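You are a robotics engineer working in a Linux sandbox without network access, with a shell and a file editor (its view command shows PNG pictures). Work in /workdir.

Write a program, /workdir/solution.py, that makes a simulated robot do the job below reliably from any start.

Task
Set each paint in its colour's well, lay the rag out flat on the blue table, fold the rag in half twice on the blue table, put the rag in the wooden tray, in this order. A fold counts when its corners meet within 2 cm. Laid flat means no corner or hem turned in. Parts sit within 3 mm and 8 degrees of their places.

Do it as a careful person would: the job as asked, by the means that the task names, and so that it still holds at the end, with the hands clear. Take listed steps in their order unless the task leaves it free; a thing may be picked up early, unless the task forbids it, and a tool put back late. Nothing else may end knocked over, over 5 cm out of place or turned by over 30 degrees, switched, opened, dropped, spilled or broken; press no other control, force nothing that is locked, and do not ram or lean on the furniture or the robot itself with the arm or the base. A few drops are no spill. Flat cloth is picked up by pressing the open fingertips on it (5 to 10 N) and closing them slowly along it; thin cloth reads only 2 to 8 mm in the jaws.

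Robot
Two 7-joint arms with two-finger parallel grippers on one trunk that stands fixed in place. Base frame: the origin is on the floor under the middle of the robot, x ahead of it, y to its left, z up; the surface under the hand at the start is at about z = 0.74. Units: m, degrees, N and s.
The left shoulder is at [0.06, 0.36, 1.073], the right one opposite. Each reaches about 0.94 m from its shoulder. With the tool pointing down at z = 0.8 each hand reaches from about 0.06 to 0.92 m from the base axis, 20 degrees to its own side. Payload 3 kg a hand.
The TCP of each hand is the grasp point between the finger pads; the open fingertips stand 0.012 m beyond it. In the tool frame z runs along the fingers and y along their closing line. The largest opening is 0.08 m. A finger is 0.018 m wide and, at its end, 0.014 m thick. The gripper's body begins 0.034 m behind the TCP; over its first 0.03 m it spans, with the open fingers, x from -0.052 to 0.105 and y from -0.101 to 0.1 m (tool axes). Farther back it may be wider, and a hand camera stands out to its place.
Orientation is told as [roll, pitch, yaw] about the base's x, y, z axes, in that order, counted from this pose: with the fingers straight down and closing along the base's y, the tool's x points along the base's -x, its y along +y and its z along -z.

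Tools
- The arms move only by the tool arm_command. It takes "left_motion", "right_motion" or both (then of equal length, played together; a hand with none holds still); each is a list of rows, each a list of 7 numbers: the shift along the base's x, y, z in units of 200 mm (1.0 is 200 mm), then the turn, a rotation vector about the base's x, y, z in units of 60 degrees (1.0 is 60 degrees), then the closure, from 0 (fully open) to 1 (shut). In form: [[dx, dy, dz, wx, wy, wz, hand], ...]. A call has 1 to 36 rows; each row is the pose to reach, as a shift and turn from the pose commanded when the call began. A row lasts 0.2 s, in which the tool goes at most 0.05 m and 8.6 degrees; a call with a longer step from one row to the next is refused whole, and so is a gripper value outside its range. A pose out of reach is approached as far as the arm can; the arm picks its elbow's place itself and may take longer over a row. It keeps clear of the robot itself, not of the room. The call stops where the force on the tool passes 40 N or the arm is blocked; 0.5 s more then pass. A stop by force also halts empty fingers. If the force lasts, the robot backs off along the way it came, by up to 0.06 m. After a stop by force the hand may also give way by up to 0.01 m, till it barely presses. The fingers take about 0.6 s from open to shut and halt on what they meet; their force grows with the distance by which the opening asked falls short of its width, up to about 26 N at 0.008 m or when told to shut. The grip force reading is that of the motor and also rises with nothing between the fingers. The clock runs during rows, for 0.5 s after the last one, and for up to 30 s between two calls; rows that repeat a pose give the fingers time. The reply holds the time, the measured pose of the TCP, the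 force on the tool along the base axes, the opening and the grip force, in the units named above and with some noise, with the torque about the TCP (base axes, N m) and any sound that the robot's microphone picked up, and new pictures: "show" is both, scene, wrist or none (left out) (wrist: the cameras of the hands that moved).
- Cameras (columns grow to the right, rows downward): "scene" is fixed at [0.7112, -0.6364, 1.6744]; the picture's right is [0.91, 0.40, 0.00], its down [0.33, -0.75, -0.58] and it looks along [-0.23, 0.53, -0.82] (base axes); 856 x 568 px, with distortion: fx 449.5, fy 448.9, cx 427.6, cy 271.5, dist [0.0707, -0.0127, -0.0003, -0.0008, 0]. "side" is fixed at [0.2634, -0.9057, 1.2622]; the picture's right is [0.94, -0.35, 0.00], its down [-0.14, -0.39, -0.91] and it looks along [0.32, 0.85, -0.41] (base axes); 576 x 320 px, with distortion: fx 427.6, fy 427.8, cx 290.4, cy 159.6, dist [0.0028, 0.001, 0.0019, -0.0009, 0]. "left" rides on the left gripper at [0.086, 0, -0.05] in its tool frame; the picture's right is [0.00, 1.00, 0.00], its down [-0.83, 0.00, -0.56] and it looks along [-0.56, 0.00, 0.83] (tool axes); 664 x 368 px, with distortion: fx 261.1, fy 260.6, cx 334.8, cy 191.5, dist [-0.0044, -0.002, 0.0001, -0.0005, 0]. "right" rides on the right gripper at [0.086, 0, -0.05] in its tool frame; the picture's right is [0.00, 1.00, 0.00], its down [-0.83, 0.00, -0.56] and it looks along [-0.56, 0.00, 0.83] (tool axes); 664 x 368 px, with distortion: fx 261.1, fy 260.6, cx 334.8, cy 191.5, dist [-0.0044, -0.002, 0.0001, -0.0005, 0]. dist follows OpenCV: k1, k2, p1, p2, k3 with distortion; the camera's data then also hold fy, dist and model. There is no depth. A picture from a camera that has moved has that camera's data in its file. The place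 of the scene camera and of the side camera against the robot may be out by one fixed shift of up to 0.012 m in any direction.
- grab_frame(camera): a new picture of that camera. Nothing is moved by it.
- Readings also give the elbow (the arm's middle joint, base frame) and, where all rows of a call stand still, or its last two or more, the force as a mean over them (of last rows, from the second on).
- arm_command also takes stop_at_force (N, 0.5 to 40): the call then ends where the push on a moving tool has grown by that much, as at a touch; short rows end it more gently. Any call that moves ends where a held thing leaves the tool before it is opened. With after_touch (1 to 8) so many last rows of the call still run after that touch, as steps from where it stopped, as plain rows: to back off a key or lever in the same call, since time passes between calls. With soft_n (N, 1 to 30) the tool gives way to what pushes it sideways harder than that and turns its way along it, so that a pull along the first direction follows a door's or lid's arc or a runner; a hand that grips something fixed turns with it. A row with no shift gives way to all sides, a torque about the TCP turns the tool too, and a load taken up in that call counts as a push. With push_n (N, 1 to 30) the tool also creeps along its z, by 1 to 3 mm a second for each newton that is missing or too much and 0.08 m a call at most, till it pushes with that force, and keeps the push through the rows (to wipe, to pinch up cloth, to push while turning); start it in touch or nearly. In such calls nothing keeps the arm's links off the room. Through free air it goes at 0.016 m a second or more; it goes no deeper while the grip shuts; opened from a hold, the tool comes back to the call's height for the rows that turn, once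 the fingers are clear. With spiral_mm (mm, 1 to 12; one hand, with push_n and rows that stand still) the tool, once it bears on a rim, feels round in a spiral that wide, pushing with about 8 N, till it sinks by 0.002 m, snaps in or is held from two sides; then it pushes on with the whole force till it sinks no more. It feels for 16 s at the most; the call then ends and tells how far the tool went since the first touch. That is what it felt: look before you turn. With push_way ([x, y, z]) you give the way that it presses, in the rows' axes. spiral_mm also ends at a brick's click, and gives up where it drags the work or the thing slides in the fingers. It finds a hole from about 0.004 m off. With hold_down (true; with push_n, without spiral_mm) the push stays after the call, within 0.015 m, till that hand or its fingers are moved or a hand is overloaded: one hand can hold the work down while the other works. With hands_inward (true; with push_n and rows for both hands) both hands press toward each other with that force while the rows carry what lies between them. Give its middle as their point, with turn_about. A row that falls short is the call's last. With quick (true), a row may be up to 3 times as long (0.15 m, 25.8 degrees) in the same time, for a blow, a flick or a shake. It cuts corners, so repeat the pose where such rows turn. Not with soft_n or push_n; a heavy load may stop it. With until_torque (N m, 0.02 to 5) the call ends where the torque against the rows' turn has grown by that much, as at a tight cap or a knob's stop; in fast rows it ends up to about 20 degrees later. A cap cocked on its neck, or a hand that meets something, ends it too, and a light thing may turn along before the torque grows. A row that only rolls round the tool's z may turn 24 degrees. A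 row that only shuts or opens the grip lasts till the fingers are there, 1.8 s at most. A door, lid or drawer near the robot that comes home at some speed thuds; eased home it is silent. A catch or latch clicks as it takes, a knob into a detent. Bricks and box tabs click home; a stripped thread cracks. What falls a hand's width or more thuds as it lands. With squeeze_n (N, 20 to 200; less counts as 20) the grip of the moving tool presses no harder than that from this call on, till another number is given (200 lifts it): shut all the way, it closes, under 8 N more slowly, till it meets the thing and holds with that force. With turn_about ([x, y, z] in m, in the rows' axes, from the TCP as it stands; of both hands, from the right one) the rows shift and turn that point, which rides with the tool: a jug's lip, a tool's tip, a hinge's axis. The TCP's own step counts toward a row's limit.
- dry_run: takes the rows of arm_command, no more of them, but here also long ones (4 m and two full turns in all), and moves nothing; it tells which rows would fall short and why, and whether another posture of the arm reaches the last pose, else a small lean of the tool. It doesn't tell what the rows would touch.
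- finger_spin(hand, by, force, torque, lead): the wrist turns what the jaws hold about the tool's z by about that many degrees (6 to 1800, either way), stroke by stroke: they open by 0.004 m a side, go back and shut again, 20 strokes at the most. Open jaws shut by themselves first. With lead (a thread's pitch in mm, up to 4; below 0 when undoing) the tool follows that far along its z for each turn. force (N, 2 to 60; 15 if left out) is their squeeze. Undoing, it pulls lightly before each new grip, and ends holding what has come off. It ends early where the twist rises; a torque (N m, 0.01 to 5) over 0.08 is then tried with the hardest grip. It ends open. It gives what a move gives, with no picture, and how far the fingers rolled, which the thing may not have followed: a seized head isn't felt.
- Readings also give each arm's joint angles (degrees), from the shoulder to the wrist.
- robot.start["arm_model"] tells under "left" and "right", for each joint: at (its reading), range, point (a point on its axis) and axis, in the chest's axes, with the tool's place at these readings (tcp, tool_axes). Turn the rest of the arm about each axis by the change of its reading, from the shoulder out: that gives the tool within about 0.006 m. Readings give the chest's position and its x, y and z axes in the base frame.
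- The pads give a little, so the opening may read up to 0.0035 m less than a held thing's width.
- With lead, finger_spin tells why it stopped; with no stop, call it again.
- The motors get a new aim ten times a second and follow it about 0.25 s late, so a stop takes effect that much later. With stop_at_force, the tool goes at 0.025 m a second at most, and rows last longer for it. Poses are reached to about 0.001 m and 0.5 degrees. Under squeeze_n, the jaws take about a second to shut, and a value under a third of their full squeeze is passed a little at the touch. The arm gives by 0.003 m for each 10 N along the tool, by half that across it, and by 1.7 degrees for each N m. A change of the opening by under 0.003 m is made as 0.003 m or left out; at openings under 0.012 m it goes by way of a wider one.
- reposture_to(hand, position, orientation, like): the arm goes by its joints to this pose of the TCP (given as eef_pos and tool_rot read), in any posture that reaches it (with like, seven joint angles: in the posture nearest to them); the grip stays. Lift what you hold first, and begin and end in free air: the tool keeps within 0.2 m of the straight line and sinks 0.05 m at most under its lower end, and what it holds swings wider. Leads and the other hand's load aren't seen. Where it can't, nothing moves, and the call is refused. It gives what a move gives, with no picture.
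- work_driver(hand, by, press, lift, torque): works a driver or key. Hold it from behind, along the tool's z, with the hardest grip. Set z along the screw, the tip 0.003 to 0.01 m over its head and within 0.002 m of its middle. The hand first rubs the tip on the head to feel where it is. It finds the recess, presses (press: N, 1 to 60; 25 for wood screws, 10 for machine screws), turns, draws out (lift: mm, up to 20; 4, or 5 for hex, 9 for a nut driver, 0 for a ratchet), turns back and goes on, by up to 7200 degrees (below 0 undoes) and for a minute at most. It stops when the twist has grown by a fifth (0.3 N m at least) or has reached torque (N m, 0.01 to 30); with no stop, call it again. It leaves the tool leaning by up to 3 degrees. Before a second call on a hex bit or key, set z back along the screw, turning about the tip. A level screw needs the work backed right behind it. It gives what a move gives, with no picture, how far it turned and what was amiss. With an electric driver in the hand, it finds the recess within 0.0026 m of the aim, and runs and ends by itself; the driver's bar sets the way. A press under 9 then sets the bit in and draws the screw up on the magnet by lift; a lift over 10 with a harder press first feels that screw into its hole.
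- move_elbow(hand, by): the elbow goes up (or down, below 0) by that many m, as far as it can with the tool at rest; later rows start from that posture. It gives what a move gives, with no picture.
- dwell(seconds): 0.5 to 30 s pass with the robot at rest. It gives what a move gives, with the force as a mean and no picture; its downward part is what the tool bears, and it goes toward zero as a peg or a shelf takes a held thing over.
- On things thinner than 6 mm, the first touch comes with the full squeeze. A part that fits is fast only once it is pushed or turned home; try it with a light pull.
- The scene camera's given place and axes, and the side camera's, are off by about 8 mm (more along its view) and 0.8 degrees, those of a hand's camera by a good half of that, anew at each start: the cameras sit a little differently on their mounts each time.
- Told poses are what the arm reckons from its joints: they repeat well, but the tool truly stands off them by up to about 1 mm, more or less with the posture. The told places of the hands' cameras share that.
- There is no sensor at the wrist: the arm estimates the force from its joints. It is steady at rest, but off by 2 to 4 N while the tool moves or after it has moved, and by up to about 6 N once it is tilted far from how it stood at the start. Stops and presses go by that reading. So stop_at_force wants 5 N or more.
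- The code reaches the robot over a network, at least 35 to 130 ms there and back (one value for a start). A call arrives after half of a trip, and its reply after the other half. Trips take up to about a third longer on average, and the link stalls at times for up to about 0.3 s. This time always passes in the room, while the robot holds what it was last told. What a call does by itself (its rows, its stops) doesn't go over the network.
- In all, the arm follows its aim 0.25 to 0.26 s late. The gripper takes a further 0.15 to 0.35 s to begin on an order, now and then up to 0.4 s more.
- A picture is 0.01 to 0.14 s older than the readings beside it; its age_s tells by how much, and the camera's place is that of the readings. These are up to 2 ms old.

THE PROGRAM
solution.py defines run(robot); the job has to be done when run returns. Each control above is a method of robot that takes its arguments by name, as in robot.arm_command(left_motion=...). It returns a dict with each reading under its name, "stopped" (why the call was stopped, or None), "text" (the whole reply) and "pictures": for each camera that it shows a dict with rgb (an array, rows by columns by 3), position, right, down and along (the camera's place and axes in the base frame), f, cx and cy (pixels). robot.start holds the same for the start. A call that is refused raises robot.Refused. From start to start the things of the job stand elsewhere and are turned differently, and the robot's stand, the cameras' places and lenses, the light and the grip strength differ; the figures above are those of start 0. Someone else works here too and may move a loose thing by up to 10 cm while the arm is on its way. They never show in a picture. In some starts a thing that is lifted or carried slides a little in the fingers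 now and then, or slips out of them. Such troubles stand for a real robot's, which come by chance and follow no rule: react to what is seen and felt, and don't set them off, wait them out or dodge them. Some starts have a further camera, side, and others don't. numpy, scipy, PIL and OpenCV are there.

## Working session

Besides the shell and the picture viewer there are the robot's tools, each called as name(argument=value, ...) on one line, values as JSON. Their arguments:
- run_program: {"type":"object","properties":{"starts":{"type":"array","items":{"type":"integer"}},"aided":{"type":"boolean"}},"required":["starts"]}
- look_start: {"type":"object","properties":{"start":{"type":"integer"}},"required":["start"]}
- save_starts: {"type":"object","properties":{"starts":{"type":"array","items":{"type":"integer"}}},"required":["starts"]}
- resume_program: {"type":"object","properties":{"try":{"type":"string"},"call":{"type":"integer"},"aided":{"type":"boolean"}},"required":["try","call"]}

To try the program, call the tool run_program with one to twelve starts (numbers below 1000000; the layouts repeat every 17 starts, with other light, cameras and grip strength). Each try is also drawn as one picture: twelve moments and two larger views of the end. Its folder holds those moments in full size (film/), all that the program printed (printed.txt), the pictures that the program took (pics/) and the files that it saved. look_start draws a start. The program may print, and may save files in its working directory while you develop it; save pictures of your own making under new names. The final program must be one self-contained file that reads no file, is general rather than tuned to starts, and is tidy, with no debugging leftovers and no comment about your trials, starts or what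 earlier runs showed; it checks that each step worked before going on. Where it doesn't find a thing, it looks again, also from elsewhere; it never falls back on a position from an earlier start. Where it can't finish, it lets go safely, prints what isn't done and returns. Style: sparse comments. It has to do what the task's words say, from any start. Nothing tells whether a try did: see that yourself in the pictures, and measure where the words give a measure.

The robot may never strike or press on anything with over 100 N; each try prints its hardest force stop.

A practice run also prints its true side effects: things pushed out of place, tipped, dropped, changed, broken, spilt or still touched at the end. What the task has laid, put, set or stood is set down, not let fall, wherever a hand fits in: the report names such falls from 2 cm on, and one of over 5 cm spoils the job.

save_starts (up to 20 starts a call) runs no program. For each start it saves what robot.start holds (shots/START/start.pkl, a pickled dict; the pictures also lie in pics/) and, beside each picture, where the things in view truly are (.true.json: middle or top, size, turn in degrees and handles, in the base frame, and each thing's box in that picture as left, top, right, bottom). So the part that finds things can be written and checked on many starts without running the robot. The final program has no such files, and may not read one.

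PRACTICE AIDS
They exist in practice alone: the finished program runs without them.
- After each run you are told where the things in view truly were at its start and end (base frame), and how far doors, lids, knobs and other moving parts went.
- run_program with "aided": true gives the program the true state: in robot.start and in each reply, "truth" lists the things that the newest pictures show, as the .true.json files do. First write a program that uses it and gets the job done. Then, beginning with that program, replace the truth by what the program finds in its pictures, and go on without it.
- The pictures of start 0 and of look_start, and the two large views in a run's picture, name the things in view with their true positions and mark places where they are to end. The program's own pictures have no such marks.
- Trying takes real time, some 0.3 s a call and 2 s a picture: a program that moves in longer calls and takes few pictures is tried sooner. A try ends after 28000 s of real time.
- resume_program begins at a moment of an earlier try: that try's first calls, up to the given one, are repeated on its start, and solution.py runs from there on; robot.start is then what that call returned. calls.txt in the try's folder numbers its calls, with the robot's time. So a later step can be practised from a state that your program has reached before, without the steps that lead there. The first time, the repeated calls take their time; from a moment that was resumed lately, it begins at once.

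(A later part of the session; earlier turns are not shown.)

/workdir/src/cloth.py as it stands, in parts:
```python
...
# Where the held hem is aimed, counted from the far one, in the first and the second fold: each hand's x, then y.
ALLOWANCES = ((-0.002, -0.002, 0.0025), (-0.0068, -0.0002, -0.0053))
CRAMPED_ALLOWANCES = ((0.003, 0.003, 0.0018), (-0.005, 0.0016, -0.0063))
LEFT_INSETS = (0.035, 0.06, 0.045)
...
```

```bash
cd /workdir && sed -n 274,350p runs/086_start703/log.txt | cut -c1-330
```

```text
N lay_flat None
>> first_fold from fold_and_stow
#109 t=195.9 (3s) 12 
    l [0.3246, 0.1728, 0.8604] [-13.8, -0.3, -90.0] F=[-1.8, 0.0, -0.4] gap=0.0 gf=31.2 q=[19, -7, 14, 162, 16, 37, -70]
    r [0.3221, -0.1674, 0.8601] [14.0, 0.2, 90.1] F=[-0.1, 0.6, -0.2] gap=0.0 gf=31.1 q=[12, -6, 23, 161, 17, 38, -70]
#110 t=196.8 (1s) move_elbow hand=left by=0.2
    l [0.3249, 0.1725, 0.8608] [-13.8, -0.2, -89.9] F=[-2.1, 0.1, -0.5] gap=0.0 gf=30.5 q=[19, -7, 15, 162, 16, 37, -70]
    TEXT left hand out of reach, approached as far as the arm can: row 1
#111 t=197.6 (1s) move_elbow hand=right by=0.2
    r [0.3216, -0.1675, 0.86] [14.0, 0.0, 90.0] F=[-0.3, 1.4, 0.1] gap=0.0 gf=31.1 q=[12, -7, 23, 162, 17, 38, -70]
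    TEXT right hand out of reach, approached as far as the arm can: row 1
#112 t=199.0 (2s) 4 
    l [0.3244, 0.1425, 0.7748] [-14.1, 0.2, -89.9] F=[0.4, -1.0, -1.5] gap=0.0 gf=30.6 q=[21, 14, 16, 157, 13, 21, -65]
    r [0.3215, -0.1386, 0.7748] [14.1, 0.1, 90.0] F=[-0.7, -0.4, -0.5] gap=0.0 gf=31.5 q=[15, 15, 22, 157, 8, 21, -62]
#113 t=200.7 (4s) 1 stop_at_force=6
    l [0.3264, 0.1414, 0.7566] [-13.8, 0.2, -89.8] F=[-1.7, 0.6, -0.7] gap=0.0 gf=30.8 q=[22, 18, 15, 156, 11, 18, -65]
    STOP stopped in row 1 (left hand): the force on the tool changed by as much as was asked; the commanded pose now lies on the row's line, as far along as the tool got
#114 t=202.4 (4s) 1 stop_at_force=6
    r [0.3218, -0.138, 0.7563] [13.7, 0.1, 90.1] F=[-0.8, -0.8, 6.2] gap=0.0 gf=31.2 q=[16, 19, 20, 156, 6, 17, -60]
    STOP stopped in row 1 (right hand): the force on the tool changed by as much as was asked; the commanded pose now lies on the row's line, as far along as the tool got
#115 t=203.4 (3s) 2 push_n=4 push_way=[0, 0, -1]
    l [0.3262, 0.1415, 0.7567] [-13.7, 0.2, -89.8] F=[-2.4, 1.4, -0.1] gap=0.0 gf=31.1 q=[22, 18, 15, 156, 11, 18, -65]
    r [0.3219, -0.1379, 0.7563] [13.8, 0.1, 90.0] F=[-1.3, 0.0, 5.5] gap=0.0 gf=30.5 q=[16, 19, 20, 156, 6, 17, -60]
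#116 t=204.0 (2s) 6 push_n=4 push_way=[0, 0, -1]
    l [0.3264, 0.1413, 0.7576] [-13.4, 0.1, -89.8] F=[-1.9, -0.8, -1.7] gap=0.0 gf=0.2 q=[22, 18, 15, 156, 11, 18, -65]
    r [0.3214, -0.1378, 0.7568] [13.8, 0.1, 90.0] F=[-1.0, 1.0, 0.9] gap=0.0 gf=30.7 q=[16, 19, 20, 156, 6, 17, -60]
    STOP stopped in row 1 (left hand): the force on the tool passed its limit at 40 N (the readings are from after the stop); the commanded pose is now the measured one
#117 t=205.9 (4s) 4 
    l [0.327, 0.1413, 0.8162] [-13.6, 0.1, -89.8] F=[-1.5, -1.7, -1.5] gap=0.0 gf=0.0 q=[20, 5, 17, 158, 14, 28, -65]
    r [0.3216, -0.138, 0.8164] [13.8, 0.0, 90.0] F=[0.2, 0.1, -0.3] gap=0.0 gf=31.1 q=[12, 5, 26, 159, 13, 28, -64]
>> look from first_fold
#118 t=208.4 (3s) 10 
    r [0.4498, -0.42, 1.0003] [0.2, 0.0, 60.1] F=[-0.6, 0.4, -1.0] gap=0.0 gf=31.5 q=[-12, -21, 4, 152, 2, 49, -70]
#119 t=211.8 (3s) 14 
    l [0.4775, 0.001, 1.1113] [0.3, 34.1, 0.1] F=[-3.1, -0.7, -1.9] gap=0.08 gf=0.1 q=[20, 18, 17, 88, 14, 102, 36]
#120 pic left
#121 t=213.6 (1s) 4 
    l [0.5521, -0.0015, 1.1697] [0.1, 33.9, 0.0] F=[-2.9, -0.6, -2.1] gap=0.08 gf=0.0 q=[21, 36, 16, 53, 11, 120, 39]
#122 pic left
SEE first_fold1 u [ 29  24 341 346] v [ 160 -156 -160  158] size [329 325] angle -0.4 area 0.97
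UV first_fold1 u [ 28  26 342 347] v [ 160 -156 -162  159] z [1 5 1 1] max 449 top 5 open 1.0
#123 t=216.9 (3s) 12 
    l [0.3269, 0.1723, 0.86] [-14.3, -0.2, -90.2] F=[-0.4, -0.9, -0.3] gap=0.0 gf=30.7 q=[19, -6, 14, 161, 15, 38, -70]
    r [0.3219, -0.1677, 0.8593] [14.1, 0.2, 89.9] F=[-1.3, -0.5, -0.2] gap=0.0 gf=31.3 q=[13, -6, 22, 162, 17, 37, -70]
#124 t=217.8 (1s) move_elbow hand=left by=0.2
    l [0.3272, 0.1721, 0.8601] [-14.3, 0.0, -90.0] F=[0.2, -0.6, 0.1] gap=0.0 gf=31.2 q=[19, -6, 14, 161, 15, 38, -70]
    TEXT left hand out of reach, approached as far as the arm can: row 1
#125 t=218.7 (1s) move_elbow hand=right by=0.2
    r [0.3224, -0.168, 0.8598] [14.0, 0.0, 89.9] F=[-0.9, 0.5, 0.2] gap=0.0 gf=31.1 q=[13, -6, 22, 162, 17, 38, -70]
    TEXT right hand out of reach, approached as far as the arm can: row 1
#126 t=220.1 (2s) 4 
    l [0.3263, 0.1432, 0.7746] [-14.2, -0.2, -90.0] F=[-2.7, -0.8, 0.0] gap=0.0 gf=30.3 q=[21, 14, 16, 157, 13, 21, -66]
    r [0.3223, -0.1369, 0.7755] [14.1, 0.0, 89.9] F=[-0.8, 0.5, -0.1] gap=0.0 gf=31.2 q=[15, 15, 21, 157, 8, 21, -62]
#127 t=221.8 (2s) 1 stop_at_force=6
    l [0.328, 0.1413, 0.7563] [-13.5, 0.1, -90.0] F=[-2.6, 0.6, 5.2] gap=0.0 gf=31.2 q=[22, 18, 14, 156, 11, 18, -65]
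    STOP stopped in row 1 (left hand): the force on the tool changed by as much as was asked; the commanded pose now lies on the row's line, as far along as the tool got
#128 t=223.5 (4s) 1 stop_at_force=6
    r [0.3228, -0.1368, 0.7567] [13.7, 0.0, 89.9] F=[-0.5, 0.5, 2.8] gap=0.0 gf=31.0 q=[17, 19, 19, 156, 6, 17, -60]
    STOP stopped in row 1 (right hand): the force on the tool changed by as much as was asked; the commanded pose now lies on the row's line, as far along as the tool got
#129 t=224.5 (4s) 2 push_n=4 push_way=[0, 0, -1]
    l [0.3282, 0.1413, 0.7563] [-13.4, 0.1, -90.0] F=[-1.9, -0.3, 3.1] gap=0.0 gf=31.0 q=[22, 18, 14, 156, 11, 18, -65]
    r [0.3227, -0.1369, 0.7566] [13.7, 0.0, 89.9] F=[0.1, 0.7, 3.9] gap=0.0 gf=30.8 q=[17, 19, 19, 156, 6, 17, -60]
#130 t=226.3 (6s) 6 push_n=4 push_way=[0, 0, -1]
    l [0.2986, 0.1414, 0.7566] [-13.5, 0.2, -89.9] F=[-0.1, -1.0, 2.2] gap=0.0 gf=31.0 q=[22, 17, 17, 160, 14, 15, -64]
    r [0.2935, -0.137, 0.7564] [13.6, 0.0, 89.8] F=[0.3, -0.3, 3.5] gap=0.0 gf=31.1 q=[17, 18, 22, 160, 8, 14, -59]
#131 t=227.6 (2s) 4 
    l [0.2979, 0.1416, 0.815] [-13.5, 0.1, -90.0] F=[-1.1, -0.1, -1.8] gap=0.0 gf=31.0 q=[20, 3, 21, 162, 18, 26, -65]
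    r [0.2926, -0.137, 0.816] [13.7, 0.0, 89.9] F=[-1.3, 0.5, 0.1] gap=0.0 gf=31.5 q=[12, 3, 30, 162, 18, 26, -64]
>> look from first_fold
#132 t=230.4 (3s) 11 
    r [0.4501, -0.4204, 0.9992] [0.2, 0.0, 60.2] F=[-1.4, 0.9, -0.1] gap=0.0 gf=30.7 q=[-15, -21, 6, 152, 3, 49, -71]
#133 t=233.8 (3s) 14 
    l [0.5267, -0.0008, 1.1105] [0.3, 34.1, 0.2] F=[0.1, 0.0, -0.6] gap=0.08 gf=0.0 q=[18, 28, 18, 75, 12, 107, 37]
#134 pic left
SEE first_fold2 u [  3   3 314 319] v [ 162 -158 -160  159] size [322 326] angle 0.0 area 0.963
UV first_fold2 u [ -1  -3 314 319] v [ 159 -155 -161  159] z [1 6 1 1] max 449 top 6 open 1.0
#135 t=237.2 (4s) 12 
```

```bash
cd /workdir && for d in runs/0[5-8]*_start*; do if [ -f $d/log.txt ]; then n=$(grep -c "passed its limit" $d/log.txt); s=${d##*start}; if [ $((s % 17)) = 6 ] || [ $n != 0 ]; then echo $d layout $((s % 17)) $n $(grep -o "passed its limit at [0-9]* N" $d/log.txt | tr '\n' ' '); fi; fi; done
```

```text
runs/052_start12 layout 12 1 passed its limit at 40 N
runs/052_start16 layout 16 1 passed its limit at 40 N
runs/052_start4 layout 4 1 passed its limit at 40 N
runs/052_start6 layout 6 0
runs/052_start8 layout 8 1 passed its limit at 40 N
runs/053_start10 layout 10 2 passed its limit at 40 N passed its limit at 40 N
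runs/054_start23 layout 6 1 passed its limit at 40 N
runs/054_start40 layout 6 1 passed its limit at 40 N
runs/054_start57 layout 6 0
runs/054_start6 layout 6 0
runs/055_start1 layout 1 1 passed its limit at 40 N
runs/055_start23 layout 6 0
runs/055_start6 layout 6 0
runs/056_start6 layout 6 0
runs/057_start23 layout 6 0
runs/057_start40 layout 6 0
runs/057_start6 layout 6 0
runs/058_start23 layout 6 1 passed its limit at 40 N
runs/058_start40 layout 6 1 passed its limit at 40 N
runs/058_start57 layout 6 0
runs/058_start6 layout 6 1 passed its limit at 40 N
runs/058_start74 layout 6 0
runs/058_start91 layout 6 1 passed its limit at 40 N
runs/059_start210 layout 6 0
runs/059_start227 layout 6 0
runs/059_start244 layout 6 0
runs/059_start261 layout 6 0
runs/060_start23 layout 6 0
runs/060_start40 layout 6 0
runs/060_start57 layout 6 0
runs/060_start6 layout 6 0
runs/060_start74 layout 6 0
runs/060_start91 layout 6 0
runs/061_start23 layout 6 0
runs/061_start40 layout 6 0
runs/061_start57 layout 6 0
runs/061_start6 layout 6 0
runs/062_start40 layout 6 0
runs/063_start221 layout 0 2 passed its limit at 40 N passed its limit at 40 N
runs/063_start40 layout 6 0
runs/063_start74 layout 6 0
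runs/063_start91 layout 6 0
runs/064_start278 layout 6 0
runs/064_start295 layout 6 0
runs/064_start40 layout 6 0
runs/064_start74 layout 6 1 passed its limit at 40 N
runs/065_start295 layout 6 0
runs/065_start312 layout 6 0
runs/065_start329 layout 6 0
runs/065_start346 layout 6 0
runs/065_start40 layout 6 0
runs/065_start74 layout 6 4 passed its limit at 40 N passed its limit at 40 N passed its limit at 40 N passed its limit at 40 N
runs/069_start295 layout 6 0
runs/069_start312 layout 6 1 passed its limit at 40 N
runs/069_start329 layout 6 0
runs/069_start346 layout 6 0
runs/069_start363 layout 6 0
runs/069_start380 layout 6 0
runs/069_start397 layout 6 0
runs/069_start40 layout 6 0
runs/069_start414 layout 6 0
runs/069_start431 layout 6 0
runs/069_start448 layout 6 0
runs/069_start74 layout 6 0
runs/070_start295 layout 6 0
runs/070_start312 layout 6 2 passed its limit at 58 N passed its limit at 51 N
runs/070_start329 layout 6 1 passed its limit at 40 N
runs/070_start346 layout 6 0
runs/070_start363 layout 6 0
runs/070_start380 layout 6 1 passed its limit at 40 N
runs/070_start397 layout 6 0
runs/070_start40 layout 6 0
runs/070_start414 layout 6 0
runs/070_start57 layout 6 0
runs/070_start74 layout 6 0
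runs/070_start91 layout 6 0
runs/071_start1 layout 1 2 passed its limit at 40 N passed its limit at 40 N
runs/071_start6 layout 6 1 passed its limit at 40 N
runs/072_start23 layout 6 0
runs/072_start40 layout 6 0
runs/072_start57 layout 6 0
runs/072_start74 layout 6 0
runs/073_start250 layout 12 1 passed its limit at 40 N
runs/076_start274 layout 2 1 passed its limit at 40 N
runs/078_start465 layout 6 0
runs/078_start482 layout 6 0
runs/082_start550 layout 6 0
runs/082_start567 layout 6 0
runs/082_start584 layout 6 0
runs/083_start550 layout 6 0
runs/083_start601 layout 6 0
runs/083_start618 layout 6 0
runs/085_start703 layout 6 0
runs/086_start703 layout 6 1 passed its limit at 40 N
```

```bash
cd /workdir && cat dev/bias.py; cd dev; python bias.py 86; python bias.py 85
```

```text
import subprocess,re,numpy as np,itertools,sys
from scipy.optimize import minimize
np.set_printoptions(precision=1,suppress=True,linewidth=200)
D=[]
AL={'old':([1,.5,0,-5],[1,.5,0,-5]),'82':([-2,2.5,-2.5,-6],[4.5,2,0,-7.5]),'83':([-2,2.2,-1.8,-5.8],[3,1.5,0,-6.8])}
def norm(v,r,c):
    d=np.array(AL['83'][c])-AL.get(r,AL['old'] if int(r)<82 else AL['83'])[c]; v=v.copy()
    s=np.array([[d[1],-d[0]],[-d[1]+d[2],-d[0]+d[3]],[d[2],d[3]]]); v[2:5,:2]+=s; v[5:8,:2]+=np.c_[-s[:,1],s[:,0]]; v[:2,:2]+=d[:2]
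    return v

for r in sys.argv[1:]:
    for l in subprocess.run(['python','res.py',r],capture_output=True,text=True).stdout.split('\n'):
        m=re.search(r' e(\d+) .*F1 (\S+) (\S+) .*F2 (\S+) (\S+) (\S+) =.* T (\S+) (\S+) (\S+) =',l)
        if m and '<N>' not in l:
            v=np.array([g.split(',') for g in m.groups()[1:]],float); D.append((int(m[1]),norm(v,r,int(m[1])<280),l.split()[0]))
def mx(P): return max(np.linalg.norm(a-b) for a,b in itertools.combinations(np.vstack([P,[0,0,0]]),2))
def sim(v,d):
    F=v[2:5].copy(); T=v[5:8].copy()
    s=np.array([[d[1],-d[0]],[-d[1]+d[2],-d[0]+d[3]],[d[2],d[3]]])
    F[:,:2]+=s; T[:,:2]+=np.c_[-s[:,1],s[:,0]]
    return mx(F),mx(T)
for name,sel in (('cramped',lambda e:e<280),('near',lambda e:280<=e<320),('rest',lambda e:e>=320),('near+rest',lambda e:e>=280)):
    V=np.array([v for e,v,s in D if sel(e)]); print(name,len(V)); print(V.mean(0)[:,:2].ravel()); print(V.std(0)[:,:2].ravel())
    cost=lambda d:np.mean([np.mean(np.array(sim(v,d))**4) for v in V])**.25
    d=minimize(cost,np.zeros(4),method='Powell').x
    for x in (np.zeros(4),d):
        M=np.array([sim(v,x) for v in V]); print('  d',x,'mean',M.mean(0),'top F',np.sort(M[:,0])[-4:],'top T',np.sort(M[:,1])[-4:])
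cramped 1
[-7. -1. -3.  3. -1.  6. -3.  2. -5. -1. -5.  7. -7.  2. -7.  0.]
[0. 0. 0. 0. 0. 0. 0. 0. 0. 0. 0. 0. 0. 0. 0. 0.]
  d [0. 0. 0. 0.] mean [9.5 9.2] top F [9.5] top T [9.2]
  d [ 5.8 -2.2  2.3 -2.7] mean [8.4 7.7] top F [8.4] top T [7.7]
near 1
[-5.  4. -4.  4.  3.  4. -3.  6. -3.  1.  2.  4. -4. -2. -3. -7.]
[0. 0. 0. 0. 0. 0. 0. 0. 0. 0. 0. 0. 0. 0. 0. 0.]
  d [0. 0. 0. 0.] mean [ 8.6 14. ] top F [8.6] top T [14.]
  d [-0.8 -2.   5.6 -1.8] mean [8.4 8.1] top F [8.4] top T [8.1]
rest 10
[-0.7  3.4  1.   2.7  4.2  0.4  2.8  0.9  0.1  0.2  3.7  3.3 -2.   2.  -3.1 -1.7]
[2.3 1.7 2.6 1.7 1.5 2.7 3.  2.4 1.9 1.2 2.3 1.8 2.8 3.6 2.5 3.2]
  d [0. 0. 0. 0.] mean [ 8.3 11. ] top F [ 8.8  9.1  9.2 10.7] top T [11.7 12.4 14.1 15.7]
  d [-1.6  0.6  0.8 -2.9] mean [8.9 9.6] top F [ 9.   9.6 10.  11.3] top T [10.  10.  11.3 11.5]
near+rest 11
[-1.1  3.5  0.5  2.8  4.1  0.7  2.3  1.4 -0.2  0.3  3.5  3.4 -2.2  1.6 -3.1 -2.2]
[2.5 1.6 2.9 1.7 1.4 2.7 3.3 2.7 2.  1.2 2.2 1.8 2.7 3.6 2.4 3.4]
  d [0. 0. 0. 0.] mean [ 8.4 11.3] top F [ 8.8  9.1  9.2 10.7] top T [12.4 14.  14.1 15.7]
  d [-1.5 -0.1  0.9 -2.8] mean [8.9 9.8] top F [ 9.5  9.7  9.7 11.9] top T [10.6 11.5 12.2 12.3]
cramped 1
[-7. -1. -3.  4.  0.  5. -2.  4. -4. -1. -4.  5. -7.  2. -5. -2.]
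[0. 0. 0. 0. 0. 0. 0. 0. 0. 0. 0. 0. 0. 0. 0. 0.]
  d [0. 0. 0. 0.] mean [9.  9.3] top F [9.] top T [9.3]
  d [ 3.7 -0.6  3.1 -1.7] mean [8.5 7.8] top F [8.5] top T [7.8]
near 1
[-7.  2. -4.  2.  2.  7. -4.  5. -5.  0.  0.  6. -4. -3. -3. -9.]
[0. 0. 0. 0. 0. 0. 0. 0. 0. 0. 0. 0. 0. 0. 0. 0.]
  d [0. 0. 0. 0.] mean [11.1 15.8] top F [11.1] top T [15.8]
  d [ 1.7 -1.7  7.2 -1.1] mean [8.4 8.4] top F [8.4] top T [8.4]
rest 10
[-0.9  2.7  2.2  3.2  3.4  0.2  0.1  1.1 -1.7  1.9  3.5  3.2 -3.2  0.4 -4.9 -2.6]
[1.8 1.8 3.  1.2 1.6 2.  4.4 3.3 3.4 4.4 1.9 1.8 2.  6.6 2.3 5.7]
  d [0. 0. 0. 0.] mean [10.1 12.4] top F [11.  11.4 12.2 12.5] top T [12.4 13.3 16.  17.2]
  d [-0.5  0.6  2.  -2.3] mean [ 9.6 10.5] top F [10.7 11.2 11.7 11.9] top T [11.2 12.3 13.6 15.4]
near+rest 11
[-1.5  2.6  1.6  3.1  3.3  0.8 -0.3  1.5 -2.   1.7  3.2  3.5 -3.3  0.1 -4.7 -3.2]
[2.5 1.8 3.4 1.2 1.6 2.7 4.4 3.3 3.4 4.3 2.  1.9 1.9 6.3 2.2 5.8]
  d [0. 0. 0. 0.] mean [10.2 12.7] top F [11.1 11.4 12.2 12.5] top T [13.3 15.8 16.  17.2]
  d [-0.4  0.5  2.6 -1.9] mean [ 9.8 10.8] top F [11.2 11.6 11.7 11.8] top T [12.9 13.3 13.5 16. ]
```

```bash
cd /workdir && cp -r src src_086 && python - <<'E'
p='src/cloth.py'; s=open(p).read()
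s=s.replace("ALLOWANCES = ((-0.002, -0.002, 0.0025), (-0.0068, -0.0002, -0.0053))","ALLOWANCES = ((-0.002, -0.0025, 0.002), (-0.006, 0.0005, -0.0065))")
s=s.replace("CRAMPED_ALLOWANCES = ((0.003, 0.003, 0.0018), (-0.005, 0.0016, -0.0063))","CRAMPED_ALLOWANCES = ((0.005, 0.004, 0.0015), (-0.004, 0.0025, -0.007))")
open(p,'w').write(s)
E
grep -n "ALLOWANCES =" src/cloth.py; ./mk.sh final; grep -n "log(\|[^A-Za-z_]I(\|open(\|truth" solution.py; python dev/fake.py | tail -5; wc -l solution.py; cp solution.py final_087.py; cp -r src src_087
cat src/main.py
```

```text
11:ALLOWANCES = ((-0.002, -0.0025, 0.002), (-0.006, 0.0005, -0.0065))
12:CRAMPED_ALLOWANCES = ((0.005, 0.004, 0.0015), (-0.004, 0.0025, -0.007))
Done
298 calls
1491 solution.py


STEPS = ('set the paints in their wells', 'lay the rag flat', 'fold the rag twice', 'put the rag in the wooden tray')


def attempt(rig, work):
    try:
        work()
    except (Trouble, rig.robot.Refused) as trouble:
        print('Stopped:', trouble)
        log('TROUBLE', trouble)
        rig.clear_away()
        return False
    return True


def run(robot):
    rig, done = Rig(robot), []
    painter, folder = Painter(rig), Folder(rig)
    rig.stand_aside('right')
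    if attempt(rig, painter.set_all):
        done.append(STEPS[0])
        attempt(rig, lambda: folder.fold_and_stow(painter.palette, done))
    if folder.tray and folder.tray.home and not attempt(rig, lambda: folder.tray.slide(*folder.tray.home)):
        print("Not done: the wooden tray isn't back in its place")
    for hand in HANDS:
        rig.stand_aside(hand)
    missing = [step for step in STEPS if step not in done]
    print('Not done: ' + ', '.join(missing) if missing else 'Done')
```

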